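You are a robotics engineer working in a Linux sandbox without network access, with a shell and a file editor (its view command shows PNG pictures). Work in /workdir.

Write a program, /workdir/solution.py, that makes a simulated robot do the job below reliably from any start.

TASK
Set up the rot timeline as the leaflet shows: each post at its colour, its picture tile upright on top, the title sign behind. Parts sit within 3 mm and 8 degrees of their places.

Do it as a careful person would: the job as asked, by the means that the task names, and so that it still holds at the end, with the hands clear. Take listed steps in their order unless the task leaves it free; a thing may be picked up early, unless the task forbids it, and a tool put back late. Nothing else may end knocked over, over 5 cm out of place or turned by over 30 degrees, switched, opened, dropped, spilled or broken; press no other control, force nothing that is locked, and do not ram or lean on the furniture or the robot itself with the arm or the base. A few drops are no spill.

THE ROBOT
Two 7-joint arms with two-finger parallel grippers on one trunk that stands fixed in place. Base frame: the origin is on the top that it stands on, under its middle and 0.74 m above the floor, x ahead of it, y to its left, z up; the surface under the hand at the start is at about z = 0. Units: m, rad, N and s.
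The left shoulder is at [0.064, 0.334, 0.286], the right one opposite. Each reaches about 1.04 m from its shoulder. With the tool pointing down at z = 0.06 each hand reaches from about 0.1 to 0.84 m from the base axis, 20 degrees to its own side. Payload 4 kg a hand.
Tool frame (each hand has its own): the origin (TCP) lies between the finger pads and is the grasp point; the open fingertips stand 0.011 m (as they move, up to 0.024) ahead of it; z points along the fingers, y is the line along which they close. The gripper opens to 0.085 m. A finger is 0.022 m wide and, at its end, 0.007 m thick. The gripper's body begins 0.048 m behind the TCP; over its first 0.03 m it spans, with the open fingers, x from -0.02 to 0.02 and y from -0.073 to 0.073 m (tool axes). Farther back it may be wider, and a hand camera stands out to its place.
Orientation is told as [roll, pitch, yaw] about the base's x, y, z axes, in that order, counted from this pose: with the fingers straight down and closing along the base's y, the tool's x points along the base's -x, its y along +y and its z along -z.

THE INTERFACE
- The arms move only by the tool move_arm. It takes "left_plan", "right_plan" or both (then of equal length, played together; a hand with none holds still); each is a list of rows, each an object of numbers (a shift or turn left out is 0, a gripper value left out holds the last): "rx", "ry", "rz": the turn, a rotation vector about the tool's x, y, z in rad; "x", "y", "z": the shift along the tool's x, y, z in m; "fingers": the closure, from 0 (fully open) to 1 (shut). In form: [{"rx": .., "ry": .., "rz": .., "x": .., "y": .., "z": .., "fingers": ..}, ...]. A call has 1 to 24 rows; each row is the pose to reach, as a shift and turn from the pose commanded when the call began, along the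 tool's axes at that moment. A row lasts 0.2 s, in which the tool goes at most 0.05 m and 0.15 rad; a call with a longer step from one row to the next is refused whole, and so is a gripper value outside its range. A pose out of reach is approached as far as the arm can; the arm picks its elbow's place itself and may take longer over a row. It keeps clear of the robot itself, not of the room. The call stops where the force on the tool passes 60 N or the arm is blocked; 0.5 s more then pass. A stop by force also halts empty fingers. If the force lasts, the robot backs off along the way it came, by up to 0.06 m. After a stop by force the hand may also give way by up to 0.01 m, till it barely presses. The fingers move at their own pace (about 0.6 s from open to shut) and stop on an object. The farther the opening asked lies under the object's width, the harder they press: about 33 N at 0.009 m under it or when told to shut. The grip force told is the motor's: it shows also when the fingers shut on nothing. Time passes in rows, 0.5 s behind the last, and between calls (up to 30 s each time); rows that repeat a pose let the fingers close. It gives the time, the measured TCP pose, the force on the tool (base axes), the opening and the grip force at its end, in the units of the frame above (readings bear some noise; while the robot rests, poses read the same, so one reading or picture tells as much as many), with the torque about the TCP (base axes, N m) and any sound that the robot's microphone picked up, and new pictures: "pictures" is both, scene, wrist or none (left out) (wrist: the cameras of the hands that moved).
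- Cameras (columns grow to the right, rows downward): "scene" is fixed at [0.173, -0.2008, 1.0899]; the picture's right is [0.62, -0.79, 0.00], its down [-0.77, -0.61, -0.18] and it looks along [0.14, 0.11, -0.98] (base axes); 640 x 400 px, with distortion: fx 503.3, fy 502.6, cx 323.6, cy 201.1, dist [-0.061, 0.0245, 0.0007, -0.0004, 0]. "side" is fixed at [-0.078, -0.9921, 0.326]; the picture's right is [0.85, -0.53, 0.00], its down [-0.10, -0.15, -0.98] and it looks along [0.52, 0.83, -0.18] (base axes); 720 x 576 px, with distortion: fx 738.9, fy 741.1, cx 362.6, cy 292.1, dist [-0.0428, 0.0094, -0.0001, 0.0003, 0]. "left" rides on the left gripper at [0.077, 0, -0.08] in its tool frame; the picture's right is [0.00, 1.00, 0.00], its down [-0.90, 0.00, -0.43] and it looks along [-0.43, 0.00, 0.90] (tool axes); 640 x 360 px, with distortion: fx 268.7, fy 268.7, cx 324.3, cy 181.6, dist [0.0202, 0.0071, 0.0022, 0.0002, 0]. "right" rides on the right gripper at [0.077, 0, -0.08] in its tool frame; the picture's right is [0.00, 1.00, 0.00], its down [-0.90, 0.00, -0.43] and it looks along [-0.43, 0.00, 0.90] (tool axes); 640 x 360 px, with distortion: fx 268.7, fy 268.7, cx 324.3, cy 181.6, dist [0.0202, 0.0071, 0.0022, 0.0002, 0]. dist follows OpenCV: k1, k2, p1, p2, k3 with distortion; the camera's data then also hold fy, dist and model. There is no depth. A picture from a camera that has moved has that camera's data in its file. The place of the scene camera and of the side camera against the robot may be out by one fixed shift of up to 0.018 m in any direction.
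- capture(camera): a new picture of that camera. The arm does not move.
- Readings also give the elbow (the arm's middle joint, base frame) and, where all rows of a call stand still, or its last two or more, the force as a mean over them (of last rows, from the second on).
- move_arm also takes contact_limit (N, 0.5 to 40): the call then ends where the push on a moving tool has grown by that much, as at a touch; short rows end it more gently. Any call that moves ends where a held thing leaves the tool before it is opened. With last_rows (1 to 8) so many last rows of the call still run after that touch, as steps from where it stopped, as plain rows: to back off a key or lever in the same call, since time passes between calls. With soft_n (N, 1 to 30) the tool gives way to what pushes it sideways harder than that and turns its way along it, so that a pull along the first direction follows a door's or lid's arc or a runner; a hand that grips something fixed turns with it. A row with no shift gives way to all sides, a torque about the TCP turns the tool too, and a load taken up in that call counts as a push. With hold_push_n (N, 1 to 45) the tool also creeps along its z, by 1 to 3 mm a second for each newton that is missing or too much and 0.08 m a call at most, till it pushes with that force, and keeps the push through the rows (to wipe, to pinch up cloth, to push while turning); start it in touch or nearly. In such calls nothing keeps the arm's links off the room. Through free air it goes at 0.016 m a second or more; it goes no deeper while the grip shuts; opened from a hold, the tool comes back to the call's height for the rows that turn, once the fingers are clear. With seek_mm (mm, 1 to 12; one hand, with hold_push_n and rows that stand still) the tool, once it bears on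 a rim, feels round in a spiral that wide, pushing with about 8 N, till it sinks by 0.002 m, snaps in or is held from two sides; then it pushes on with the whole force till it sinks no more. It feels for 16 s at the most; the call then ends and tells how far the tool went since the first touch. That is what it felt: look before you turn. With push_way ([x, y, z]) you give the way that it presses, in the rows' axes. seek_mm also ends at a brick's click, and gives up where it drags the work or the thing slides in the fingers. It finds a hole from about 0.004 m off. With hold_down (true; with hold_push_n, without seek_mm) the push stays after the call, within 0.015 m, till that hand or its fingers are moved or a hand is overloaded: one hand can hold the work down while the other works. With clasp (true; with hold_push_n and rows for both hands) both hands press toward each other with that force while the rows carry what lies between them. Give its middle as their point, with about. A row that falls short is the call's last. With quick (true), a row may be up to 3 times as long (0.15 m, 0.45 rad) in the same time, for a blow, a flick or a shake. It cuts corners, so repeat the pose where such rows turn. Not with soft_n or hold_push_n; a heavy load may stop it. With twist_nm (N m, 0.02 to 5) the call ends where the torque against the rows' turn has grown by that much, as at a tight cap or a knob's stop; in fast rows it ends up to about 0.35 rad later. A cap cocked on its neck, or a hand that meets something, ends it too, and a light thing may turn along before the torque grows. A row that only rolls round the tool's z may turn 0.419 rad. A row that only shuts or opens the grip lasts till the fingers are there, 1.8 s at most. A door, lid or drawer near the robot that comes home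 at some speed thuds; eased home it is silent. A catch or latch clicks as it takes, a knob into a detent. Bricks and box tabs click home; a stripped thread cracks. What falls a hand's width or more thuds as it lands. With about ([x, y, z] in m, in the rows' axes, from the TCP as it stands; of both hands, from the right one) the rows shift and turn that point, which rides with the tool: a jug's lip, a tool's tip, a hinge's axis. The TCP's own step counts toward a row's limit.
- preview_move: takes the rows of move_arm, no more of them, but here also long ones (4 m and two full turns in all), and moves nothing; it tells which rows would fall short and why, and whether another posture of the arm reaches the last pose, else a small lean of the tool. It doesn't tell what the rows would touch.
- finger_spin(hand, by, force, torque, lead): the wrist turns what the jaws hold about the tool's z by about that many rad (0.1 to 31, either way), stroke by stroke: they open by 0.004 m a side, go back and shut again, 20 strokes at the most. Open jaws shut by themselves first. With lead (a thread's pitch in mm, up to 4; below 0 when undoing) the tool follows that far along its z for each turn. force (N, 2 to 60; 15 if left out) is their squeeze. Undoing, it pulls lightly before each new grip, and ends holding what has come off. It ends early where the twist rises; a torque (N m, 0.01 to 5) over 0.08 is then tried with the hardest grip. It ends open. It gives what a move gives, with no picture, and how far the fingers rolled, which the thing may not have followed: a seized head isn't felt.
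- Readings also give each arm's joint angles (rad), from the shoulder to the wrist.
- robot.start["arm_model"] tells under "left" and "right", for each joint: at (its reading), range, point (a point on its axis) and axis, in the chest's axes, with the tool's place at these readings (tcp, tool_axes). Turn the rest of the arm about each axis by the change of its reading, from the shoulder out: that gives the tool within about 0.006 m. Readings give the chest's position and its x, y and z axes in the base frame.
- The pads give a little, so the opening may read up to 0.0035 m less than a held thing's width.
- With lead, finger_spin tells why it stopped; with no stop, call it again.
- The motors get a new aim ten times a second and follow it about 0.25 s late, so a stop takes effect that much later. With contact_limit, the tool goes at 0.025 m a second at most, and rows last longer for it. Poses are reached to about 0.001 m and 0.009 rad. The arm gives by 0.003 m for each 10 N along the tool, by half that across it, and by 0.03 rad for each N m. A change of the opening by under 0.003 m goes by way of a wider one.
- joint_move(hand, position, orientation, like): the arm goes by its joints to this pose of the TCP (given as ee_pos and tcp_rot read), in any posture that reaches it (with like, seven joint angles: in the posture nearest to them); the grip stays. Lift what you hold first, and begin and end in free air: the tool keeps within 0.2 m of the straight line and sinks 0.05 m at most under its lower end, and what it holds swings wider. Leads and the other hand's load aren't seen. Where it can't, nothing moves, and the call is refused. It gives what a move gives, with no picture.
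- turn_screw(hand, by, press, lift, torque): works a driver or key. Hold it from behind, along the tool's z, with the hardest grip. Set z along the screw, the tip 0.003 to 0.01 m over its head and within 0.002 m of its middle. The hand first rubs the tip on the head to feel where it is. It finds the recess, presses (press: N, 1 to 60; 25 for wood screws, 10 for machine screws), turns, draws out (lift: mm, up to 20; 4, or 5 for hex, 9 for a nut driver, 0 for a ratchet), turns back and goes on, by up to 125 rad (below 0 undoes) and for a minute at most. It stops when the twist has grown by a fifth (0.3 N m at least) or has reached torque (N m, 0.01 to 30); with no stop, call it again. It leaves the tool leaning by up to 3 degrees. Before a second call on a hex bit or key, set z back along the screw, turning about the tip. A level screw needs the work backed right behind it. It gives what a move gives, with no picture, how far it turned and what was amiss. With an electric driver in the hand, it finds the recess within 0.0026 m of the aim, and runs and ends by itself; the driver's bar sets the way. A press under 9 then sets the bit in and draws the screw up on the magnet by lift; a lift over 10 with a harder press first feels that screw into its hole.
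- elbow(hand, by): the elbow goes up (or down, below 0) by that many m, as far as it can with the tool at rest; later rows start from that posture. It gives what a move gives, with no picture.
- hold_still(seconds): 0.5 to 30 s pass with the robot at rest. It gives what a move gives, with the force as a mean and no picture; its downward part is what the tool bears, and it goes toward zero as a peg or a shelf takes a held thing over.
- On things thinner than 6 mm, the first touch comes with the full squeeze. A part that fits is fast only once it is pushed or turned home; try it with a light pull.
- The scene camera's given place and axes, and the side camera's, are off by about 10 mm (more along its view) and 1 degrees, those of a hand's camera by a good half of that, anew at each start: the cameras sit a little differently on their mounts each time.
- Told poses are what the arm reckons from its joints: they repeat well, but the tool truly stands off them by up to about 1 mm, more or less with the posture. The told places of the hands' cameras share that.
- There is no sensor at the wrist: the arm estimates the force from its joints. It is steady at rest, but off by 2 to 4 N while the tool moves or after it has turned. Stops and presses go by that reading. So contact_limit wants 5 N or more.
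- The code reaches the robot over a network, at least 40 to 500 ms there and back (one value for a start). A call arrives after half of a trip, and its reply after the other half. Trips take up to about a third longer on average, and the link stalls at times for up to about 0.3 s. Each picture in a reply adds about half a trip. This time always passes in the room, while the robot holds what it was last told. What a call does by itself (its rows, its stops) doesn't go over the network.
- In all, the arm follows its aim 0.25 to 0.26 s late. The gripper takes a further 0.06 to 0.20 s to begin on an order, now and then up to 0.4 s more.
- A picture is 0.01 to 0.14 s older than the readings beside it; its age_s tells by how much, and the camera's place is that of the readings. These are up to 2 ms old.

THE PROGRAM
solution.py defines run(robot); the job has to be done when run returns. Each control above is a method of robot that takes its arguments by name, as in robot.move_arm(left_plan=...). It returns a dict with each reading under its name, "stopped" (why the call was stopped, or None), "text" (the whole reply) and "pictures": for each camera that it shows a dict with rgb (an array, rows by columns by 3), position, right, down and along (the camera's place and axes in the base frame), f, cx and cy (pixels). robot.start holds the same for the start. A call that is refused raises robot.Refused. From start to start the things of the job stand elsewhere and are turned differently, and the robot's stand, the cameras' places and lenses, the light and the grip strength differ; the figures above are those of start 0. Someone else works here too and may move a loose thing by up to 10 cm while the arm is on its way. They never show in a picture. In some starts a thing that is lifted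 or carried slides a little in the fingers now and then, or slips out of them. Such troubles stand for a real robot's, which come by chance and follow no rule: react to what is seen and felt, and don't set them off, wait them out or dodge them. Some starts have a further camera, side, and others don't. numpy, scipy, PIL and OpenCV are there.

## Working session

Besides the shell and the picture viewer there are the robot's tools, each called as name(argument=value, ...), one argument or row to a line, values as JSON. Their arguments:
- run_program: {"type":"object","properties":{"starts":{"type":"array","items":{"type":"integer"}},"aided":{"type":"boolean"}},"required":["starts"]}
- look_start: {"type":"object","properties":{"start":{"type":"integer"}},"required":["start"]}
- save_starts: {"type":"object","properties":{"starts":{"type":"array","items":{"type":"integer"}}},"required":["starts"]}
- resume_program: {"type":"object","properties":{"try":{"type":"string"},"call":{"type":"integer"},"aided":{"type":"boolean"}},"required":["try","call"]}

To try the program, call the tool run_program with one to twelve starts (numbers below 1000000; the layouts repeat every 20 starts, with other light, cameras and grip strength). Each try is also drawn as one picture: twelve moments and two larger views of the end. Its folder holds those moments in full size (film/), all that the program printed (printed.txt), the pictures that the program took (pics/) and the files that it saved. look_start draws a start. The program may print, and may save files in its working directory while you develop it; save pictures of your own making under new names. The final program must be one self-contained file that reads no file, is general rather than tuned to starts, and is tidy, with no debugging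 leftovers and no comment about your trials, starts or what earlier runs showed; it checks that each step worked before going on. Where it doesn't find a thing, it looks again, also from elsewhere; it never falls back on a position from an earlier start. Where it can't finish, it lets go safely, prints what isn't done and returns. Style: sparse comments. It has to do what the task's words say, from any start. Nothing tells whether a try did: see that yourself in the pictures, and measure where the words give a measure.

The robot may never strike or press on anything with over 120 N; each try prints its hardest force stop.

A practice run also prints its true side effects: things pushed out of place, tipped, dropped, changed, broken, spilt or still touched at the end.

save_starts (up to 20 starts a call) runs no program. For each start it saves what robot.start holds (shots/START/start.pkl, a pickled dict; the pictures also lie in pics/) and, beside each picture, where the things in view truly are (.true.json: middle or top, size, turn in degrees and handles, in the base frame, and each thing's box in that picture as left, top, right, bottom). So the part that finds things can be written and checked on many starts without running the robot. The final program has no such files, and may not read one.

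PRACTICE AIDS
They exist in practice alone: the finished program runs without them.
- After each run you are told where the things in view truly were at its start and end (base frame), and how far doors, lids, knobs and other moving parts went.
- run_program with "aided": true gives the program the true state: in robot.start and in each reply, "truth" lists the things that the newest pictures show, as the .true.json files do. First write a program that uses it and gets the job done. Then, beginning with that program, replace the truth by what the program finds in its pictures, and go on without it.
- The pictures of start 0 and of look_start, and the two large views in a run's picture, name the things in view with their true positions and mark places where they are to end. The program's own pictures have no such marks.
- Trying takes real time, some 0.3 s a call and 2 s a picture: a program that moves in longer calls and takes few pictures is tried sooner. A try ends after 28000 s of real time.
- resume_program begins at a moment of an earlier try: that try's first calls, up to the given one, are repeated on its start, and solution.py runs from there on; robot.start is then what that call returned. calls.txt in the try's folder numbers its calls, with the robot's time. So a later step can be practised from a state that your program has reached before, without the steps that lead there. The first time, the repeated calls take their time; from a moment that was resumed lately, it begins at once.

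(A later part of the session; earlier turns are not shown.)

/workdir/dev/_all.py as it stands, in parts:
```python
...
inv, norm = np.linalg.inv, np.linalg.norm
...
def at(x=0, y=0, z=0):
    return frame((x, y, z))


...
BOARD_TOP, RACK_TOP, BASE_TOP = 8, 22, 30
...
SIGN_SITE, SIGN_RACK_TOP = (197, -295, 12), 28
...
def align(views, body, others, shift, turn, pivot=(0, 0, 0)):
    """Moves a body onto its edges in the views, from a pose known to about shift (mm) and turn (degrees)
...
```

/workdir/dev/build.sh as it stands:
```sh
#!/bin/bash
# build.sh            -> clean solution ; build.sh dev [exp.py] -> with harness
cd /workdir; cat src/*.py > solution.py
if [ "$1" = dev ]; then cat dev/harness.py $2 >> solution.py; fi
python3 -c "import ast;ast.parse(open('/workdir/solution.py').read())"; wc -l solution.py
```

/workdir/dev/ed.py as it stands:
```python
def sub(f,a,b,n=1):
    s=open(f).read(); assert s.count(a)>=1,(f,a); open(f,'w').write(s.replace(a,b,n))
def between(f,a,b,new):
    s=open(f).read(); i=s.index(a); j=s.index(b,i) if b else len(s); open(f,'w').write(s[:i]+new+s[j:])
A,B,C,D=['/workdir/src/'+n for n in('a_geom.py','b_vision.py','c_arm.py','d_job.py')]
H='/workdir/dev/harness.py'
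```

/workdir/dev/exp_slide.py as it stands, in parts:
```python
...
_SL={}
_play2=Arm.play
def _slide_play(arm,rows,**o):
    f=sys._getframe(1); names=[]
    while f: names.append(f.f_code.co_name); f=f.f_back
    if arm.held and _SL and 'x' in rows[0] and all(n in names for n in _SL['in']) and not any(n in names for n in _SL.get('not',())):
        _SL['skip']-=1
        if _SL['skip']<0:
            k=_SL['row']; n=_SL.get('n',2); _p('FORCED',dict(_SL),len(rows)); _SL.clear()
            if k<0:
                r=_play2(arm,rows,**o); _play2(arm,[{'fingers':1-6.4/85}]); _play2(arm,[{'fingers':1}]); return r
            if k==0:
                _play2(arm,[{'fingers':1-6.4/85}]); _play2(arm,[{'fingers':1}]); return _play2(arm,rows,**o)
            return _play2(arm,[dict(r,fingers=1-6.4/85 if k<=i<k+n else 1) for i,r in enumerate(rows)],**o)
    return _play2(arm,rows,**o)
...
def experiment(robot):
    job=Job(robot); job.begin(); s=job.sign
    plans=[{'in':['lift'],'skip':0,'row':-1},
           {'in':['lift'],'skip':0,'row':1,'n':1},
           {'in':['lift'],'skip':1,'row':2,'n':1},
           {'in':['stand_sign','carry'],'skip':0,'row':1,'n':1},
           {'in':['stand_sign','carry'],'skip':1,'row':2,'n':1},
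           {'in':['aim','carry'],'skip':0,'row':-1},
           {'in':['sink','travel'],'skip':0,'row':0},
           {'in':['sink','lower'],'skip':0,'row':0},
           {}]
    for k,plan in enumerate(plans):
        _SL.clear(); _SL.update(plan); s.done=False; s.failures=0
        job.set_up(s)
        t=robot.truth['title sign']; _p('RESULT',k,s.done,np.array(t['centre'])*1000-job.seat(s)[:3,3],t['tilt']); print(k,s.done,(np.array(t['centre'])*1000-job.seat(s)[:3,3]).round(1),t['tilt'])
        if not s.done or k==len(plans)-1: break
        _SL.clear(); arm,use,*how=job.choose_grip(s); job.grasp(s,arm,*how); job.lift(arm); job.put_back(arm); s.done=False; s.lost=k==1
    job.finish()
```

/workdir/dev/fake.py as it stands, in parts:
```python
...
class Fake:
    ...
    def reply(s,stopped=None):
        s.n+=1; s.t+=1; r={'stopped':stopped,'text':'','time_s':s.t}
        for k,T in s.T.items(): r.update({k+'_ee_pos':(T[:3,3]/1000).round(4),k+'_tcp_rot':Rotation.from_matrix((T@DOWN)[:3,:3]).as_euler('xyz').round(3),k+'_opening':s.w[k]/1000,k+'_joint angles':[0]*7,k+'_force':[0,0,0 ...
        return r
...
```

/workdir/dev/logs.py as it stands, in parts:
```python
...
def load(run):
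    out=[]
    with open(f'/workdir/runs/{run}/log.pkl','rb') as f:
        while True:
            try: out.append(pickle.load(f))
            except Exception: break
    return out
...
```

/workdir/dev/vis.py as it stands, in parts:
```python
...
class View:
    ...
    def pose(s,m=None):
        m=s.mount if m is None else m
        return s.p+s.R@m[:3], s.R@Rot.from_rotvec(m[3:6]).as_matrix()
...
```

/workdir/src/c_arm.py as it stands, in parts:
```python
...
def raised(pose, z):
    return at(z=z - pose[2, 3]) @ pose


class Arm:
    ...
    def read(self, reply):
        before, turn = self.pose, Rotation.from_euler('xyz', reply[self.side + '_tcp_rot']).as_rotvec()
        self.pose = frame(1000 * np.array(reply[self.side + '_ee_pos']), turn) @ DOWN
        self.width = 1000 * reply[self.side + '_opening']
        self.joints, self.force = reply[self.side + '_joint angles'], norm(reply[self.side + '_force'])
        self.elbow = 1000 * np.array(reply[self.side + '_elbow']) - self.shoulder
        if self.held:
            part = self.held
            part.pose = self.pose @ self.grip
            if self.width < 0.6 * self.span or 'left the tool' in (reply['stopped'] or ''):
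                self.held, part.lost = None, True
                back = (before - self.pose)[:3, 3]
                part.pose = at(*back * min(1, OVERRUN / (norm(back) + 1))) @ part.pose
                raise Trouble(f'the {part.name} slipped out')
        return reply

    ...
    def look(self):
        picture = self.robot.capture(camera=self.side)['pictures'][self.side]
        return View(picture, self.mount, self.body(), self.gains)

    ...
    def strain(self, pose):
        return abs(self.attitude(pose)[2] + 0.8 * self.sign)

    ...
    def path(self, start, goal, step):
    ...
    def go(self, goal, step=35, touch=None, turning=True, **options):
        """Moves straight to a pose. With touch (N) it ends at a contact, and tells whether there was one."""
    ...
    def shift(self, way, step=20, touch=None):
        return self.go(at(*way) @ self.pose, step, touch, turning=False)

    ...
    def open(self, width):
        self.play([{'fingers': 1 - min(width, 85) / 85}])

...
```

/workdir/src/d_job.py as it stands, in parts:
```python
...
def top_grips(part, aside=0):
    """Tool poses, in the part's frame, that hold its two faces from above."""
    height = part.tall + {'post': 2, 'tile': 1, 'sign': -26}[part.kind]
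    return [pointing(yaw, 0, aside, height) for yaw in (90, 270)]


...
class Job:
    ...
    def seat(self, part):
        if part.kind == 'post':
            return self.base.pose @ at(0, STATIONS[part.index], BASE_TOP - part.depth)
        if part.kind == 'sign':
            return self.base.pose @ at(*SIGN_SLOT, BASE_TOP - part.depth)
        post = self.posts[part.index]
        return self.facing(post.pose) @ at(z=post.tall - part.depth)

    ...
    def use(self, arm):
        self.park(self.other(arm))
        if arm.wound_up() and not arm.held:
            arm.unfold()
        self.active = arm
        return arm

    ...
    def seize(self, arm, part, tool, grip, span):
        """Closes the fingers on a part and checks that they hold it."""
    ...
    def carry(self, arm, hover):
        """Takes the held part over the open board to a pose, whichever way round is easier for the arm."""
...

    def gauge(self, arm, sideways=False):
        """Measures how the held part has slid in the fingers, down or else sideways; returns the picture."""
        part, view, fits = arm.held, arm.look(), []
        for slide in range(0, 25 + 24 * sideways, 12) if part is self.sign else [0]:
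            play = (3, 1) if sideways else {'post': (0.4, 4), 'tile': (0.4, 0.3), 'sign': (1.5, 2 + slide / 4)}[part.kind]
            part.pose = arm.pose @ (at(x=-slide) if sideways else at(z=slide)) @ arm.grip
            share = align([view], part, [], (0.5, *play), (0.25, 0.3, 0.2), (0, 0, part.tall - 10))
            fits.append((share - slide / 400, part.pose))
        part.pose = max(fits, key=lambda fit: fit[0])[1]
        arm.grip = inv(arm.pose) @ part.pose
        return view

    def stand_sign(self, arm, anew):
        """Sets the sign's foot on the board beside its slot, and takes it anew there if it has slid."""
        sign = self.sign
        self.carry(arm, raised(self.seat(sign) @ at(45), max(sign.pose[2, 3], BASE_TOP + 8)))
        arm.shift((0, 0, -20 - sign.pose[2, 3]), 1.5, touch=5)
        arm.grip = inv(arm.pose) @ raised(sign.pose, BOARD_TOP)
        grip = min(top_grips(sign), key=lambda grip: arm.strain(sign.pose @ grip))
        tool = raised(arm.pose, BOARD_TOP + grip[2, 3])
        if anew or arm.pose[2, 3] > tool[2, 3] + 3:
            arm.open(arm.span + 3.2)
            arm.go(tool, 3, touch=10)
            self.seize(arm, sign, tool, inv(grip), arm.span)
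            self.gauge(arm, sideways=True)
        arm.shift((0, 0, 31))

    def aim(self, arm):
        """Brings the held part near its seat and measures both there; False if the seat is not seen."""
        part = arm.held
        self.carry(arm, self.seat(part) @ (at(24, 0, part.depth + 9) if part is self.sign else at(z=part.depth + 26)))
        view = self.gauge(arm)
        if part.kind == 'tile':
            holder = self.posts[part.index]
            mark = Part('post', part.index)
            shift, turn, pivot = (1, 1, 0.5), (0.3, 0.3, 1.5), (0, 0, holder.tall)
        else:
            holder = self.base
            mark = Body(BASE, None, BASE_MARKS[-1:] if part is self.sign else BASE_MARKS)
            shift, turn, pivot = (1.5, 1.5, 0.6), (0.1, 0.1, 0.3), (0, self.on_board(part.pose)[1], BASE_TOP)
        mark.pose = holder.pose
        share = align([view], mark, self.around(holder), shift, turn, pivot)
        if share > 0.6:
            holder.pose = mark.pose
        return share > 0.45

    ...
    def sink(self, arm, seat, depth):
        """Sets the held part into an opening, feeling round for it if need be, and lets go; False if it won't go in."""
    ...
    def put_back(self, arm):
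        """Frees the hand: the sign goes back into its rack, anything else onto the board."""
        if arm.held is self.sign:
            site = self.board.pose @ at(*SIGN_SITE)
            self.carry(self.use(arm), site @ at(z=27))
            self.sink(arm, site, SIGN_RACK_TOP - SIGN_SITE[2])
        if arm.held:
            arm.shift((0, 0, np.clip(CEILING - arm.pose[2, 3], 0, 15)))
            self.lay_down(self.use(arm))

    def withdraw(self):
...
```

```bash
cd /workdir && for r in 11; do echo "#### $r"; grep -E "FORCED|RESULT|sunk|stand_sign|TROUBLE|touch|== find" runs/026_start$r/debug.txt | sed 's/ q \[.*\] w/ w/' | cut -c1-120 | head -90; done
```

```text
#### 11
[58 112] FORCED {'in': ['lift'], 'skip': -1, 'row': -1} 4
[62 118]       go r [ 405.8 -405.   147.4] err [22.1  0.2  0.9] [  0. -31.   2.] touch w 3.6
[65 123] == stand_sign right 
[68 134]       go r [318.4  -4.6  89. ] err [-0.7  0.3 54.6] [2. 2. 0.] touch w 2.8
[79 150]       go r [271.8  -3.5 120.3] err [ 0.2 -0.3  4.8] [ 3. -2. -0.] touch w 2.8
[79 150] sunk 13.2
[88 160] RESULT 0 True [-1.03  0.11 67.99] 1
[102 187]       go r [ 436.3 -405.2  116.7] err [0.5 0.  5. ] [2. 2. 3.] touch w 2.8
[102 187] sunk 15.0
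[117 208] FORCED {'in': ['lift'], 'skip': -1, 'row': 1, 'n': 1} 4
[119 212]       go r [ 413.6 -405.9  147.1] err [25.4  0.   0.3] [ -0. -23.   1.] touch w 3.2
[122 217] == stand_sign right 
[126 229]       go r [316.2  -5.4  88.7] err [ 0.6  0.  48.2] [3. 1. 1.] touch w 2.8
[137 242]       go r [272.3  -5.3 120.7] err [-0.3  0.3 17. ] [ 4. -1.  4.] touch w 2.8
[137 242] sunk 1.0
[140 248]       go r [263.4  -5.1 133.2] err [0.9 0.1 5.8] [ 0. -0. -0.] touch w 2.8
[144 254]       go r [272.3  -5.3 121. ] err [ 0.1  0.6 16.5] [ 2. -2.  6.] touch w 2.8
[144 254] sunk 1.5
[148 260]       go r [272.3  -4.5 121. ] err [ 0.7 -0.3  4. ] [ 0.  3. -3.] touch w 2.8
[148 260] sunk 14.0
[173 293] RESULT 1 True [ 0.93  1.16 67.94] 0
[187 321]       go r [ 436.3 -405.5  117.1] err [-0.1  0.6  4.9] [ 4. -4.  1.] touch w 2.8
[187 321] sunk 15.1
[191 327] == find title sign 
[206 347] FORCED {'in': ['lift'], 'skip': -1, 'row': 2, 'n': 1} 11
[207 350] == stand_sign right 
[210 360]       go r [317.7  -4.3  89.9] err [ 0.3  0.  37.1] [ 4. -0. -0.] touch w 2.8
[221 374]       go r [271.6  -3.6 120.8] err [-0.2 -0.   3.5] [ 2. -1. -2.] touch w 2.8
[221 374] sunk 14.5
[230 384] RESULT 2 True [-0.59  1.16 67.84] 1
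[244 411]       go r [ 436.3 -405.3  117.1] err [0.7 0.  4.7] [0. 5. 3.] touch w 2.8
[244 411] sunk 15.3
[261 436] == stand_sign right 
[261 436] FORCED {'in': ['stand_sign', 'carry'], 'skip': -1, 'row': 1, 'n': 1} 9
[264 444]       go r [315.8  -6.4  89. ] err [ 0.   0.5 58.6] [ 0. -0. -0.] touch w 2.8
[276 458]       go r [271.8  49.9 121.1] err [ 0.3  0.4 17.5] [ 8. -1. -2.] touch w 2.8
[276 458] sunk 0.9
[279 465]       go r [264.7  49.5 134.6] err [-0.3  1.3  4.4] [-3.  0.  0.] touch w 2.8
[283 472]       go r [271.8  49.9 120.8] err [0.2 0.1 4.1] [ 1. -1. -2.] touch w 2.8
[283 472] sunk 13.9
[292 482] RESULT 3 True [ 1.4  -0.24 67.88] 0
[306 511]       go r [ 436.3 -406.3  117.7] err [0.  0.1 4.5] [ 1. -5.  1.] touch w 2.8
[306 511] sunk 15.5
[323 539] == stand_sign right 
[324 541] FORCED {'in': ['stand_sign', 'carry'], 'skip': -1, 'row': 2, 'n': 1} 13
[326 546]       go r [316.9  -5.2  89.1] err [ 0.1  0.2 57.9] [-2.  0.  0.] touch w 2.8
[337 562]       go r [271.7  14.6 121. ] err [-0.1  0.6  4.2] [-7. -0.  1.] touch w 2.8
[337 562] sunk 13.7
[346 572] RESULT 4 True [-0.38  0.05 67.89] 1
[360 599]       go r [ 436.3 -405.   116.9] err [ 0.3 -0.2  4.6] [2. 3. 1.] touch w 2.8
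[360 599] sunk 15.4
[377 624] == stand_sign right 
[380 636]       go r [315.9  -6.3  89. ] err [ 0.2  0.6 27.9] [1. 2. 0.] touch w 2.8
[381 637] FORCED {'in': ['aim', 'carry'], 'skip': -1, 'row': -1} 2
[390 648]       go r [271.8  -7.4 143. ] err [ 0.1  0.4 13.3] [-2.  0.  3.] touch w 2.8
[390 648] sunk 4.7
[392 649] == stand_sign right 
[394 656]       go r [317.6  -7.  110.9] err [-0.5 -0.3 37.8] [-2. -2. -0.] touch w 2.8
[405 672]       go r [271.7  -6.4 121.7] err [ 0.  -0.2  3.8] [-5.  0. -6.] touch w 2.8
[405 672] sunk 14.2
[446 727] RESULT 5 True [-1.38  0.68 67.98] 1
[460 754]       go r [ 436.3 -405.5  116.8] err [ 0.2 -0.6  4.6] [ 2. -0. -6.] touch w 2.8
[460 754] sunk 15.4
[477 781] == stand_sign right 
[480 792]       go r [315.7  -5.3  88.9] err [-0.3 -0.5 28.4] [ 1.  0. -0.] touch w 2.8
[483 794] FORCED {'in': ['sink', 'travel'], 'skip': -1, 'row': 0} 2
[489 801]       go r [271.5  -5.2 143.1] err [1.4 0.8 5. ] [-0. -7. -5.] touch w 5.2
[489 801] sunk -9.0
[491 802] == stand_sign right 
[494 810]       go r [316.3  -5.6  89.2] err [-0.2  1.5 59.4] [-3. -6. -1.] touch w 2.8
[505 826]       go r [271.3  -4.5 121.4] err [-0.2 -0.7  4.2] [ 1. -3.  2.] touch w 2.8
[505 826] sunk 13.8
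[514 836] RESULT 6 True [-1.03 -0.27 68.04] 2
[528 864]       go r [ 436.3 -404.9  117.1] err [-0.2  0.4  4.8] [-2. -2.  1.] touch w 2.8
[528 864] sunk 15.2
[545 889] == stand_sign right 
[548 900]       go r [316.8  -6.2  89.4] err [ 0.2  0.1 28.6] [ 1. -0.  0.] touch w 2.8
[552 904] FORCED {'in': ['sink', 'lower'], 'skip': -1, 'row': 0} 1
[555 908]       go r [270.9  -5.2 148. ] err [ 0.3 -0.5  3.7] [-1.  1. -3.] touch w 2.8
[555 908] sunk -11.7
[557 909] == stand_sign right 
[559 916]       go r [316.2  -5.4  89.9] err [-0.5 -0.1 53.8] [-0. -2.  0.] touch w 2.8
[570 931]       go r [271.1  -6.2 120. ] err [0.9 0.1 4.6] [1. 4. 3.] touch w 2.8
[570 931] sunk 13.4
[595 964] RESULT 7 True [-0.86 -0.17 68.03] 1
[609 992]       go r [ 436.3 -405.2  117.1] err [ 0.5 -0.4  4.7] [ 2. -2.  6.] touch w 2.8
[609 992] sunk 15.3
[626 1018] == stand_sign right 
[629 1030]       go r [317.   -5.3  88.8] err [ 0.1  0.3 28.2] [ 1. -0.  2.] touch w 2.8
[637 1041]       go r [271.2  -3.8 123.1] err [ 0.4 -0.5  2.1] [4. 3. 4.] touch w 2.8
```

```bash
cd /workdir && echo "### 202"; awk -F'[][ ]' '$2>=256 && $2<=268' runs/026_start202/debug.txt | sed 's/ q \[.*\] w/ w/' | cut -c1-150; echo "### 4"; awk '/RESULT 2/{s=1} s&&/== find/{exit} s' runs/026_start4/debug.txt | sed 's/ q \[.*\] w/ w/' | cut -c1-150 | head -60; echo "### 11 case 5";  awk -F'[][ ]' '$2>=380 && $2<=392' runs/026_start11/debug.txt | sed 's/ q \[.*\] w/ w/' | cut -c1-150
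```

```text
### 202
[256 414]       go r [ 547.7 -244.7  237. ] err [0.2 0.3 0.8] [-2. -0.  3.]  w 14.3
[257 414]    align title sign q 0.89 [ 0.04 -0.21 -0.03] [-0.01 -0.17  0.18] true d=[-0.29  0.46  0.53] yaw -90.0 tilt 0
[257 414]    rate [0.51]
[257 414] sight -> True
[257 414] sits False [ 163.11 -399.95   -3.8 ]
[257 414] == bring title sign 
[257 414] grip right place [ 487.33 -205.37  120.97] [-0. -0. -1.] (3, 19)
[258 416]       open r 19 -> 19.5
[259 418]       go r [ 487.4 -205.2  237.7] err [ 0.9 -0.1  0.7] [-1. -3. -1.]  w 19.5
[260 419]       go r [ 487.4 -205.2  186. ] err [-0.4 -0.6 -1. ] [-2.  1. -1.]  w 19.5
[261 423]       go r [ 487.3 -205.4  124. ] err [-0.3  0.2  0.2] [-2.  1. -1.]  w 19.5
[262 424]       go r [ 487.3 -205.4  121. ] err [-0.1  0.2 -0.1] [ 0.  1. -1.]  w 19.5
[263 425]       open r 0 -> 2.8
[264 426]       go r [ 487.1 -205.2  146.8] err [-0.3  0.4  0.2] [-0. -0.  0.]  w 2.8
[265 429]       go r [ 456.8 -204.8  147. ] err [ 0.4  0.5 -0.2] [-0. -0.  0.]  w 2.8
[265 429] == insert right title sign
[265 429] == stand_sign right 
[265 429] FORCED {'in': ['stand_sign', 'carry'], 'skip': -1, 'row': 1, 'n': 1} 9
[266 430] TROUBLE the title sign slipped out
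[267 432]       go r [ 457.7 -158.4  197.6] err [-0.4 -0.4  0.5] [2. 0. 0.]  w 2.8
[267 432] == find title sign 
[267 432] == follow_kit 
[268 433]       go r [ 457.3 -158.8  220. ] err [ 1.  -0.4  0.1] [0. 0. 0.]  w 2.8
### 4
[248 415] RESULT 2 True [ 0.97  0.08 67.24] 1
[248 415] grip right place [326.3   94.37 125.68] [-0.02 -0.   -1.  ] (3, 19)
[249 417]       open r 19 -> 19.7
[250 418]       go r [327.5  94.6 242.6] err [ 0.1 -0.5 -0.6] [-1.  1. -2.]  w 19.7
[251 419]       go r [327.5  94.6 190.7] err [-0.2  0.6 -0.1] [-1. -1. -1.]  w 19.7
[252 423]       go r [326.4  94.4 128.7] err [-0.8 -0.2  0.1] [-1. -1. -1.]  w 19.7
[253 424]       go r [326.3  94.4 125.7] err [0.1 0.2 0.2] [-1. -1. -1.]  w 19.7
[254 426]       open r 0 -> 2.9
[255 427]       go r [326.1  94.7 151.9] err [ 0.7 -0.4  0.7] [ 2. -2.  0.]  w 2.9
[256 429]       go r [356.8  94.3 152.6] err [-26.2   0.2  -0.7] [-2. 22.  2.] touch w 2.9
[257 430]       go r [326.8  94.3 152.6] err [-0.2 -0.1 -0.7] [  3. -11.   2.]  w 2.9
[258 432]       go r [326.6  94.2 177.9] err [ 1.1 -0.1  1.3] [ -0. -12.   0.]  w 2.9
[259 434]       go r [357.7  94.1 179.2] err [ 0.  -0.1 -0.5] [-0. -0. -0.]  w 2.9
[259 434] == put_back right 
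[260 438]       go r [ 455.4 -140.3  178.7] err [-0.3 -0.2  0.2] [ 3. -4.  1.]  w 2.9
[261 440]       go r [ 487.2 -305.   178.7] err [-0.3  0.  -0.6] [-3.  5. -6.]  w 2.9
[262 442]       go r [ 487.2 -305.   148.2] err [-0.5  0.   0.6] [-2. -4.  3.]  w 2.9
[263 442]       go r [ 487.2 -305.   145.2] err [-0.   0.  -0.4] [3. 2. 1.]  w 2.9
[264 443]       go r [ 487.2 -305.   141.2] err [ 0.1  0.1 -0. ] [3. 0. 3.]  w 2.9
[265 445]       go r [ 487.2 -305.   117.2] err [ 0.1  0.6 23.6] [-1.  2.  1.] touch w 2.9
[265 445] sunk -3.6
[266 446]       go r [ 487.3 -304.4  160.8] err [ 0.5 -0.4  0.2] [ 4. -2.  0.]  w 2.9
[267 447]       go r [ 487.8 -304.8  176. ] err [-0.4  0.3 -0.2] [-0.  0. -0.]  w 2.9
[267 447] == lay_down right 
[268 452]       go r [415.9  16.6 175.8] err [ 0.5  0.4 -1.8] [-5.  2. -2.]  w 2.9
[269 453]       go r [415.9  16.6 104.7] err [ 0.6 -0.5  1.3] [-12.   2.  -2.]  w 2.9
[270 454]       go r [416.5  16.1  80.9] err [-0.3  0.1 25. ] [ 2. -0. -0.] touch w 2.9
[271 456]       open r 6.2 -> 7.2
[273 459]       open r 33 -> 33.1
[274 460]       go r [415.9  57.8 155.2] err [ 0.  -0.   0.3] [ 0. -0.  0.]  w 33.1
[274 460] == set_up title sign 
### 11 case 5
[380 636]       go r [315.9  -6.3  89. ] err [ 0.2  0.6 27.9] [1. 2. 0.] touch w 2.8
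[381 637]       go r [316.1  -5.7 147.9] err [-0.2 -0.6 -0.2] [ 0. -1. -2.]  w 2.8
[381 637] FORCED {'in': ['aim', 'carry'], 'skip': -1, 'row': -1} 2
[384 640]       go r [295.4  -5.9 148. ] err [ 0.  -0.4 -0.1] [-5.  6.  2.]  w 2.8
[385 640]    align title sign q 0.50 [-0.1   2.74 -0.46] [ 0.17 -0.14  0.09] true d=[ -0.17  -3.35 -30.02] yaw -90.0 tilt 0
[385 640]    align title sign q 0.64 [ -0.25   1.38 -10.07] [-0.11 -0.22  0.06] true d=[ 0.02 -1.62 -8.42] yaw -90.0 tilt 0
[385 640]    align title sign q 0.62 [-0.19  0.48 -1.85] [ 0.11 -0.18  0.04] true d=[ 0.01 -0.95 -4.64] yaw -90.0 tilt 0
[385 640]    align base q 1.00 [ 0.19 -0.04 -0.04] [ 0.  0. -0.] 
[386 642]       go r [295.4  -6.3 172. ] err [-0.3 -0.1  0.1] [1. 0. 1.]  w 2.8
[387 643]       go r [271.8  -7.4 172. ] err [0.7 0.  0.1] [ 3. -6.  3.]  w 2.8
[388 644]       go r [271.8  -7.4 169. ] err [-0.2  0.4  0.4] [ 1.  1. -6.]  w 2.8
[389 645]       go r [271.8  -7.4 165. ] err [ 0.2  0.6 -0.5] [-2.  0.  5.]  w 2.8
[390 648]       go r [271.8  -7.4 143. ] err [ 0.1  0.4 13.3] [-2.  0.  3.] touch w 2.8
[390 648] sunk 4.7
[391 649]       go r [271.9  -7.  176.3] err [-0.3 -0.9  0. ] [-4.  1.  0.]  w 2.8
[391 649] == follow_kit 
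[392 649]    spot 0.62 [ 290. -118.]
[392 649] == stand_sign right 
```

```bash
cd /workdir/dev && python3 - <<'E'
from logs import *
import os
L=load('026_start4')
for i in range(253,268):
    n,kw,r=L[i]
    print(i,n,r.get('time_s'),{k[:5]:(len(v) if isinstance(v,list) else v) for k,v in kw.items()},np.array(r.get('right_ee_pos',[0]))*1000,r.get('right_tcp_rot'),r.get('right_force'),r.get('right_moment'),r.get('right_opening'),(r.get('stopped') or '')[:30],np.round(r.get('right_joint angles'),2))
for run in sorted(os.listdir('../runs')):
    if run[:3]<'009' or not os.path.exists(f'../runs/{run}/log.pkl'): continue
    L=load(run)
    for i,(n,kw,r) in enumerate(L):
        if 'left the tool' in (r.get('stopped') or ''):
            s='left' if 'left_plan' in kw else 'right'
            j=i-1
            while s+'_opening' not in L[j][2]: j-=1
            print(run,i,L[j][2][s+'_opening'],'->',r[s+'_opening'],any('fingers' in x for x in kw.get(s+'_plan',[])),end=' | ')
E
```

```text
253 move_arm 424.4 {'right': 2, 'conta': 10} [326.4  94.6 125.9] [-0.017, -0.005, -1.572] [-0.2, 0.5, 1.0] [-0.17, -0.06, 0.09] 0.0197  [ 0.83  0.67 -0.28  1.56  0.19  0.96  0.4 ]
254 move_arm 425.7 {'right': 1} [326.1  94.7 125.9] [-0.021, -0.005, -1.573] [-1.7, -0.6, 0.5] [0.06, -0.07, 0.03] 0.0029  [ 0.83  0.67 -0.28  1.55  0.19  0.96  0.41]
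255 move_arm 427.2 {'right': 4} [326.8  94.3 152.6] [-0.019, -0.003, -1.573] [-0.7, 0.4, -1.6] [-0.19, 0.0, 0.02] 0.0029  [ 0.82  0.63 -0.29  1.52  0.18  1.03  0.42]
256 move_arm 429.0 {'right': 11, 'conta': 7} [330.6  94.5 151.9] [-0.041, -0.005, -1.571] [-2.7, -0.8, 1.4] [0.26, 0.27, 0.01] 0.0029 stopped in row 5 (right hand): [ 0.8   0.65 -0.3   1.5   0.17  1.05  0.44]
257 move_arm 430.0 {'right': 1} [326.6  94.2 151.9] [-0.008, 0.0, -1.571] [-3.3, 0.2, 0.2] [0.13, 0.18, 0.04] 0.0029  [ 0.83  0.62 -0.28  1.53  0.19  1.01  0.41]
258 move_arm 431.5 {'right': 4} [327.7  94.1 179.2] [0.004, 0.0, -1.571] [0.1, 0.2, 0.2] [0.03, -0.04, -0.04] 0.0029  [ 0.83  0.59 -0.29  1.5   0.18  1.08  0.41]
259 move_arm 434.4 {'right': 11, 'conta': 7} [357.7  94.  178.7] [0.004, 0.0, -1.571] [-0.7, -0.7, 0.1] [0.2, -0.12, 0.13] 0.0029  [ 0.79  0.62 -0.28  1.44  0.19  1.1   0.46]
260 move_arm 437.8 {'right': 13} [ 455.1 -140.5  178.9] [0.004, 0.002, -1.571] [-0.2, -1.0, -0.6] [0.2, -0.05, 0.1] 0.0029  [ 0.24  0.46 -0.29  1.73  0.15  0.97  0.98]
261 move_arm 440.4 {'right': 9} [ 486.9 -305.   178.1] [-0.005, -0.004, -1.578] [0.1, -0.6, -0.4] [0.13, 0.02, 0.05] 0.0029  [-0.13  0.44 -0.26  1.76  0.13  0.97  1.38]
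262 move_arm 441.5 {'right': 2} [ 486.7 -305.   148.8] [0.004, -0.003, -1.569] [0.2, -1.2, -0.3] [0.29, 0.08, 0.07] 0.0029  [-0.12  0.48 -0.25  1.81  0.16  0.87  1.37]
263 move_arm 442.5 {'right': 1, 'conta': 6} [ 487.2 -305.   144.8] [-0.002, 0.002, -1.571] [0.5, 1.0, -0.3] [-0.26, -0.01, 0.15] 0.0029  [-0.12  0.49 -0.25  1.81  0.15  0.86  1.37]
264 move_arm 443.4 {'right': 1, 'conta': 6} [ 487.3 -304.9  141.2] [0.0, 0.002, -1.569] [-0.9, -2.9, -0.3] [0.26, -0.09, 0.07] 0.0029  [-0.12  0.49 -0.25  1.81  0.15  0.85  1.37]
265 move_arm 445.0 {'right': 16, 'conta': 6} [ 487.3 -304.4  140.8] [-0.002, -0.002, -1.571] [0.9, 1.8, 1.8] [-0.36, 0.17, -0.16] 0.0029 stopped in row 4 (right hand): [-0.12  0.5  -0.25  1.81  0.16  0.85  1.36]
266 move_arm 446.1 {'right': 2} [ 487.8 -304.8  161. ] [0.0, 0.002, -1.571] [0.2, 1.3, 0.1] [-0.21, 0.01, -0.15] 0.0029  [-0.13  0.46 -0.26  1.78  0.14  0.91  1.38]
267 move_arm 447.0 {'right': 1} [ 487.4 -304.5  175.8] [0.0, 0.002, -1.571] [0.1, 1.1, -0.1] [-0.14, 0.1, -0.11] 0.0029  [-0.13  0.44 -0.26  1.76  0.14  0.95  1.39]
010_start10 127 0.014 -> 0.0 False | 010_start4 258 0.0 -> 0.0 False | 011_start1 197 0.0132 -> 0.0 False | 011_start12 370 0.0399 -> 0.0 False | 011_start12 484 0.0 -> 0.0 False | 011_start12 520 0.0399 -> 0.0 False | 011_start12 572 0.0026 -> 0.0 False | 011_start12 754 0.0399 -> 0.0 False | 011_start14 504 0.04 -> 0.0 True | 011_start9 101 0.0 -> 0.0 False | 011_start9 489 0.002 -> 0.0 False | 012_start13 199 0.0 -> 0.0 False | 012_start13 367 0.0043 -> 0.0 False | 012_start24 185 0.014 -> 0.0 False | 012_start24 216 0.0 -> 0.0 False | 012_start30 483 0.0 -> 0.0 False | 012_start30 661 0.0029 -> 0.0 False | 012_start30 700 0.0401 -> 0.0 False | 012_start30 947 0.0029 -> 0.0 False | 012_start30 948 0.0 -> 0.0 False | 014_start24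 191 0.0132 -> 0.0 False | 014_start24 399 0.0028 -> 0.0 False | 014_start30 295 0.0029 -> 0.0 False | 014_start43 293 0.0046 -> 0.0 False | 014_start51 59 0.014 -> 0.0 False | 014_start51 512 0.0028 -> 0.0 False | 014_start51 665 0.0046 -> 0.0 False | 014_start51 781 0.0403 -> 0.0 False | 014_start51 984 0.0399 -> 0.0 False | 016_start77 439 0.0029 -> 0.0 False | 016_start77 475 0.0429 -> 0.0429 False | 021_start202 215 0.0 -> 0.0 False | 025_start4 96 0.0029 -> 0.0 False | 026_start202 266 0.0028 -> 0.0028 True | 026_start202 287 0.0 -> 0.0 False | 
```

```bash
cd /workdir/dev && python3 - <<'E'
from ed import *
sub(C,"if self.width < 0.6 * self.span or 'left the tool' in (reply['stopped'] or ''):","if self.width < 0.6 * self.span:")
between(D,"    def gauge(self, arm","    def aim(self, arm):","""    def gauge(self, arm, sideways=False):
        \"\"\"Measures how the held part has slid in the fingers, down or else sideways; returns the picture.\"\"\"
        part, view, fits = arm.held, arm.look(), []
        for slide in range(0, 49 if sideways else 31, 12 if sideways else 10) if part is self.sign else [0]:
            part.pose = arm.pose @ (at(x=-slide) if sideways else at(z=slide)) @ arm.grip
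            play = {'post': (0.4, 4), 'tile': (0.4, 0.3), 'sign': (3, 1) if sideways else (1.5, 2 + slide / 10)}
            share = align([view], part, [], (0.5, *play[part.kind]), (0.25, 0.3, 0.2), (0, 0, part.tall - 10))
            fits.append((share - slide / 400, part.pose))
        part.pose = max(fits, key=lambda fit: fit[0])[1]
        arm.grip = inv(arm.pose) @ part.pose
        return view

    def stand_sign(self, arm, anew=False):
        \"\"\"Touches the board with the sign's foot, beside its slot, and takes the sign anew there if it has slid.\"\"\"
        sign = self.sign
        self.carry(arm, raised(self.seat(sign) @ at(45), max(sign.pose[2, 3], BASE_TOP + 8)))
        arm.shift((0, 0, -20 - sign.pose[2, 3]), 1.5, touch=5)
        arm.grip = inv(arm.pose) @ raised(sign.pose, BOARD_TOP)
        grip = min(top_grips(sign), key=lambda grip: arm.strain(sign.pose @ grip))
        tool = raised(arm.pose, BOARD_TOP + grip[2, 3])
        anew = anew or arm.pose[2, 3] > tool[2, 3] + 3
        if anew:
            arm.open(arm.span + 3.2)
            arm.go(tool, 3, touch=10)
            self.seize(arm, sign, tool, inv(grip), arm.span)
        arm.shift((0, 0, 31))
        if anew:
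            self.gauge(arm, sideways=True)

""")
sub(D,"""        if arm.held is self.sign:
            site = self.board.pose @ at(*SIGN_SITE)
            self.carry(self.use(arm), site @ at(z=27))
            self.sink(arm, site, SIGN_RACK_TOP - SIGN_SITE[2])
""","""        site = self.board.pose @ at(*SIGN_SITE)
        for _ in range(2):
            if arm.held is self.sign:
                self.stand_sign(self.use(arm))
                self.carry(arm, site @ at(z=27))
                self.sink(arm, site, SIGN_RACK_TOP - SIGN_SITE[2])
""")
s=open('exp_slide.py').read()
s=s.replace("""    plans=[{'in':['lift'],'skip':0,'row':-1},
           {'in':['lift'],'skip':0,'row':1,'n':1},
           {'in':['lift'],'skip':1,'row':2,'n':1},
""","""    plans=[{'in':['stand_sign','carry'],'skip':1,'row':6,'n':1},
           {'in':['lift'],'skip':0,'row':0,'late':1},
""").replace("            if k==0:\n","""            if late:
                _play2(arm,[dict(x=0,y=0,z=-0.012)]); _play2(arm,[{'fingers':1-6.4/85}]); _play2(arm,[{'fingers':1}]); return _play2(arm,[dict(x=0,y=0,z=-0.014)])
            if k==0:
""").replace("k=_SL['row'];","k=_SL['row']; late=_SL.get('late');")
open('exp_slide.py','w').write(s)
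E
cd .. && dev/build.sh dev dev/exp_slide.py
```

```text
1504 solution.py
```

run_program(
  starts=[202,4,17,10],
  aided=true,
)

```text
start 202: the program ran to its end; ended at 702 s after 443 calls; force stops 0; side effects: none; picture: runs/027_start202/film.png
truly, at the start (base frame, m): green post middle [0.335, 0.385, 0.035], turned -90.0 degrees; apple core tile middle [0.415, -0.205, 0.034], turned -90.0 degrees; yellow post middle [0.335, 0.325, 0.042], turned -90.0 degrees; carton tile middle [0.335, -0.145, 0.034], turned -90.0 degrees; orange post middle [0.335, 0.445, 0.049], turned -90.0 degrees; shirt tile middle [0.415, -0.265, 0.034], turned -90.0 degrees; red post middle [0.415, 0.325, 0.056], turned -90.0 degrees; tin can tile middle [0.335, -0.205, 0.034], turned -90.0 degrees; purple post middle [0.415, 0.445, 0.063], turned -90.0 degrees; bottle tile middle [0.415, -0.145, 0.034], turned -90.0 degrees; blue post middle [0.415, 0.385, 0.07], turned -90.0 degrees; cracked cup tile middle [0.335, -0.265, 0.034], turned -90.0 degrees; title sign middle [0.487, -0.205, 0.08], turned -90.0 degrees; timeline leaflet middle [0.625, 0.09, 0.133], turned -90.0 degrees; timeline board middle [0.36, 0.09, 0.014], turned -90.0 degrees; timeline base middle [0.29, 0.09, 0.019], turned -90.0 degrees
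truly, at the end (base frame, m): green post middle [0.335, 0.385, 0.035], turned -90.0 degrees; apple core tile middle [0.415, -0.205, 0.034], turned -90.0 degrees; yellow post middle [0.335, 0.325, 0.042], turned -90.0 degrees; carton tile middle [0.335, -0.145, 0.034], turned -90.0 degrees; orange post middle [0.335, 0.445, 0.049], turned -90.0 degrees; shirt tile middle [0.415, -0.265, 0.034], turned -90.0 degrees; red post middle [0.415, 0.325, 0.056], turned -90.0 degrees; tin can tile middle [0.335, -0.205, 0.034], turned -90.0 degrees; purple post middle [0.415, 0.445, 0.063], turned -90.0 degrees; bottle tile middle [0.415, -0.145, 0.034], turned -90.0 degrees; blue post middle [0.415, 0.385, 0.07], turned -90.0 degrees; cracked cup tile middle [0.335, -0.265, 0.034], turned -90.0 degrees; title sign middle [0.381, 0.086, 0.024], turned -33.0 degrees; orange t-shirt middle [0.304, 0.657, 0.03], its own corners (two of the hem, then the upper outer ends) [[0.336, 0.668, 0.009], [0.31, 0.675, 0.001], [0.245, 0.743, 0.001], [0.331, 0.557, 0.002]], the middle of its top edge [0.26, 0.64, 0.002], 22% lying open; red napkin middle [0.334, -0.45, 0.012], its own corners [[0.366, -0.476, 0.001], [0.322, -0.524, 0.021], [0.282, -0.486, 0.012], [0.41, -0.369, 0.001]], 33% lying open
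0 True [-0.   0.9 68. ] 0
1 True [-1.6  0.7 67.9] 1
2 True [ 1.2  0.9 67.9] 1
3 True [ 1.2  0.9 68. ] 1
no grip on the title sign is free
4 False [  57.2 -108.1    8. ] 85
cpu 22 calls 443 time 701.8

start 4: the program ran to its end; ended at 920 s after 539 calls; force stops 0; side effects: none; picture: runs/027_start4/film.png
truly, at the start (base frame, m): green post middle [0.335, 0.285, 0.035], turned -90.0 degrees; apple core tile middle [0.415, -0.305, 0.034], turned -90.0 degrees; yellow post middle [0.335, 0.225, 0.042], turned -90.0 degrees; carton tile middle [0.335, -0.245, 0.034], turned -90.0 degrees; orange post middle [0.335, 0.345, 0.049], turned -90.0 degrees; shirt tile middle [0.415, -0.365, 0.034], turned -90.0 degrees; red post middle [0.415, 0.225, 0.056], turned -90.0 degrees; tin can tile middle [0.335, -0.305, 0.034], turned -90.0 degrees; purple post middle [0.415, 0.345, 0.063], turned -90.0 degrees; bottle tile middle [0.415, -0.245, 0.034], turned -90.0 degrees; blue post middle [0.415, 0.285, 0.07], turned -90.0 degrees; cracked cup tile middle [0.335, -0.365, 0.034], turned -90.0 degrees; title sign middle [0.487, -0.305, 0.08], turned -90.0 degrees; timeline board middle [0.36, -0.01, 0.014], turned -90.0 degrees; timeline leaflet middle [0.629, -0.051, 0.133], turned -90.0 degrees; timeline base middle [0.29, -0.01, 0.019], turned -90.0 degrees
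truly, at the end (base frame, m): green post middle [0.335, 0.285, 0.035], turned -90.0 degrees; apple core tile middle [0.415, -0.305, 0.034], turned -90.0 degrees; yellow post middle [0.335, 0.225, 0.042], turned -90.0 degrees; carton tile middle [0.335, -0.245, 0.034], turned -90.0 degrees; orange post middle [0.335, 0.345, 0.049], turned -90.0 degrees; shirt tile middle [0.415, -0.365, 0.034], turned -90.0 degrees; red post middle [0.415, 0.225, 0.056], turned -90.0 degrees; tin can tile middle [0.335, -0.305, 0.034], turned -90.0 degrees; purple post middle [0.415, 0.345, 0.063], turned -90.0 degrees; bottle tile middle [0.415, -0.245, 0.034], turned -90.0 degrees; blue post middle [0.415, 0.285, 0.07], turned -90.0 degrees; cracked cup tile middle [0.335, -0.365, 0.034], turned -90.0 degrees; title sign middle [0.322, 0.095, 0.084], turned -90.0 degrees; orange t-shirt middle [0.304, 0.557, 0.03], its own corners (two of the hem, then the upper outer ends) [[0.336, 0.568, 0.009], [0.31, 0.575, 0.001], [0.246, 0.643, 0.001], [0.331, 0.457, 0.002]], the middle of its top edge [0.26, 0.54, 0.002], 22% lying open; red napkin middle [0.334, -0.55, 0.012], its own corners [[0.365, -0.577, 0.001], [0.321, -0.624, 0.021], [0.282, -0.586, 0.012], [0.409, -0.47, 0.001]], 33% lying open
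0 True [ 0.6  0.3 68. ] 1
1 True [-0.4  0.5 67.7] 0
2 True [ 1.5  0.3 67.7] 1
3 True [-0.7  0.7 67.3] 0
4 True [-1.6  0.8 67.1] 1
5 True [ 0.4  0.7 67.3] 1
6 True [-2.2  0.5 67.3] 1
7 True [-0.5  0.7 67.4] 0
cpu 21 calls 539 time 920.2

start 17: the program ran to its end; ended at 679 s after 455 calls; force stops 0; side effects: none; picture: runs/027_start17/film.png
truly, at the start (base frame, m): green post middle [0.335, 0.235, 0.035], turned -90.0 degrees; apple core tile middle [0.415, -0.355, 0.034], turned -90.0 degrees; yellow post middle [0.335, 0.175, 0.042], turned -90.0 degrees; carton tile middle [0.335, -0.295, 0.034], turned -90.0 degrees; orange post middle [0.335, 0.295, 0.049], turned -90.0 degrees; shirt tile middle [0.415, -0.415, 0.034], turned -90.0 degrees; red post middle [0.415, 0.175, 0.056], turned -90.0 degrees; tin can tile middle [0.335, -0.355, 0.034], turned -90.0 degrees; purple post middle [0.415, 0.295, 0.063], turned -90.0 degrees; bottle tile middle [0.415, -0.295, 0.034], turned -90.0 degrees; blue post middle [0.415, 0.235, 0.07], turned -90.0 degrees; cracked cup tile middle [0.335, -0.415, 0.034], turned -90.0 degrees; title sign middle [0.487, -0.355, 0.08], turned -90.0 degrees; timeline base middle [0.29, -0.06, 0.019], turned -90.0 degrees; timeline board middle [0.36, -0.06, 0.014], turned -90.0 degrees; timeline leaflet middle [0.625, -0.06, 0.133], turned -90.0 degrees
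truly, at the end (base frame, m): green post middle [0.335, 0.235, 0.035], turned -90.0 degrees; apple core tile middle [0.415, -0.355, 0.034], turned -90.0 degrees; yellow post middle [0.335, 0.175, 0.042], turned -90.0 degrees; carton tile middle [0.335, -0.295, 0.034], turned -90.0 degrees; orange post middle [0.335, 0.295, 0.049], turned -90.0 degrees; shirt tile middle [0.415, -0.415, 0.034], turned -90.0 degrees; red post middle [0.415, 0.175, 0.056], turned -90.0 degrees; tin can tile middle [0.335, -0.355, 0.034], turned -90.0 degrees; purple post middle [0.415, 0.295, 0.063], turned -90.0 degrees; bottle tile middle [0.415, -0.295, 0.034], turned -90.0 degrees; blue post middle [0.415, 0.235, 0.07], turned -90.0 degrees; cracked cup tile middle [0.335, -0.415, 0.034], turned -90.0 degrees; title sign middle [0.43, -0.033, 0.01], turned 179.0 degrees; orange t-shirt middle [0.304, 0.507, 0.03], its own corners (two of the hem, then the upper outer ends) [[0.336, 0.518, 0.009], [0.31, 0.525, 0.001], [0.246, 0.593, 0.001], [0.331, 0.407, 0.002]], the middle of its top edge [0.26, 0.49, 0.002], 22% lying open; red napkin middle [0.334, -0.6, 0.012], its own corners [[0.365, -0.627, 0.001], [0.321, -0.674, 0.021], [0.282, -0.636, 0.012], [0.409, -0.52, 0.001]], 33% lying open
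0 True [-0.9  0.5 68. ] 0
1 True [-1.   1.3 68. ] 0
the right hand has met something
no grip on the title sign is free
2 False [105.6 -78.3  -6. ] 90
cpu 25 calls 455 time 678.6

start 10: the program ran to its end; ended at 973 s after 594 calls; force stops 0; side effects: none; picture: runs/027_start10/film.png
truly, at the start (base frame, m): green post middle [0.335, 0.335, 0.035], turned -90.0 degrees; apple core tile middle [0.415, -0.255, 0.034], turned -90.0 degrees; yellow post middle [0.335, 0.275, 0.042], turned -90.0 degrees; carton tile middle [0.335, -0.195, 0.034], turned -90.0 degrees; orange post middle [0.335, 0.395, 0.049], turned -90.0 degrees; shirt tile middle [0.415, -0.315, 0.034], turned -90.0 degrees; red post middle [0.415, 0.275, 0.056], turned -90.0 degrees; tin can tile middle [0.335, -0.255, 0.034], turned -90.0 degrees; purple post middle [0.415, 0.395, 0.063], turned -90.0 degrees; bottle tile middle [0.415, -0.195, 0.034], turned -90.0 degrees; blue post middle [0.415, 0.335, 0.07], turned -90.0 degrees; cracked cup tile middle [0.335, -0.315, 0.034], turned -90.0 degrees; title sign middle [0.487, -0.255, 0.08], turned -90.0 degrees; timeline board middle [0.36, 0.04, 0.014], turned -90.0 degrees; timeline base middle [0.29, 0.04, 0.019], turned -90.0 degrees; timeline leaflet middle [0.635, 0.013, 0.133], turned -91.0 degrees
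truly, at the end (base frame, m): green post middle [0.335, 0.335, 0.035], turned -90.0 degrees; apple core tile middle [0.415, -0.255, 0.034], turned -90.0 degrees; yellow post middle [0.335, 0.275, 0.042], turned -90.0 degrees; carton tile middle [0.335, -0.195, 0.034], turned -90.0 degrees; orange post middle [0.335, 0.395, 0.049], turned -90.0 degrees; shirt tile middle [0.415, -0.315, 0.034], turned -90.0 degrees; red post middle [0.415, 0.275, 0.056], turned -90.0 degrees; tin can tile middle [0.335, -0.255, 0.034], turned -90.0 degrees; purple post middle [0.415, 0.395, 0.063], turned -90.0 degrees; bottle tile middle [0.415, -0.195, 0.034], turned -90.0 degrees; blue post middle [0.415, 0.335, 0.07], turned -90.0 degrees; cracked cup tile middle [0.335, -0.315, 0.034], turned -90.0 degrees; title sign middle [0.322, 0.145, 0.084], turned -90.0 degrees; orange t-shirt middle [0.304, 0.607, 0.03], its own corners (two of the hem, then the upper outer ends) [[0.336, 0.618, 0.009], [0.31, 0.625, 0.001], [0.246, 0.693, 0.001], [0.331, 0.507, 0.002]], the middle of its top edge [0.26, 0.59, 0.002], 22% lying open; red napkin middle [0.334, -0.5, 0.012], its own corners [[0.365, -0.527, 0.001], [0.321, -0.574, 0.021], [0.282, -0.536, 0.012], [0.409, -0.42, 0.001]], 33% lying open
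0 True [ 0.2  0.3 68. ] 0
1 True [-1.6  0.3 68. ] 1
2 True [ 1.2  0.3 68. ] 1
3 True [ 1.2  0.5 68. ] 1
4 True [-0.2  0.1 68. ] 0
5 True [-0.5  1.1 68. ] 1
6 True [-0.5  0.1 68. ] 1
7 True [ 0.5  0.  68. ] 0
cpu 22 calls 594 time 973.0
```

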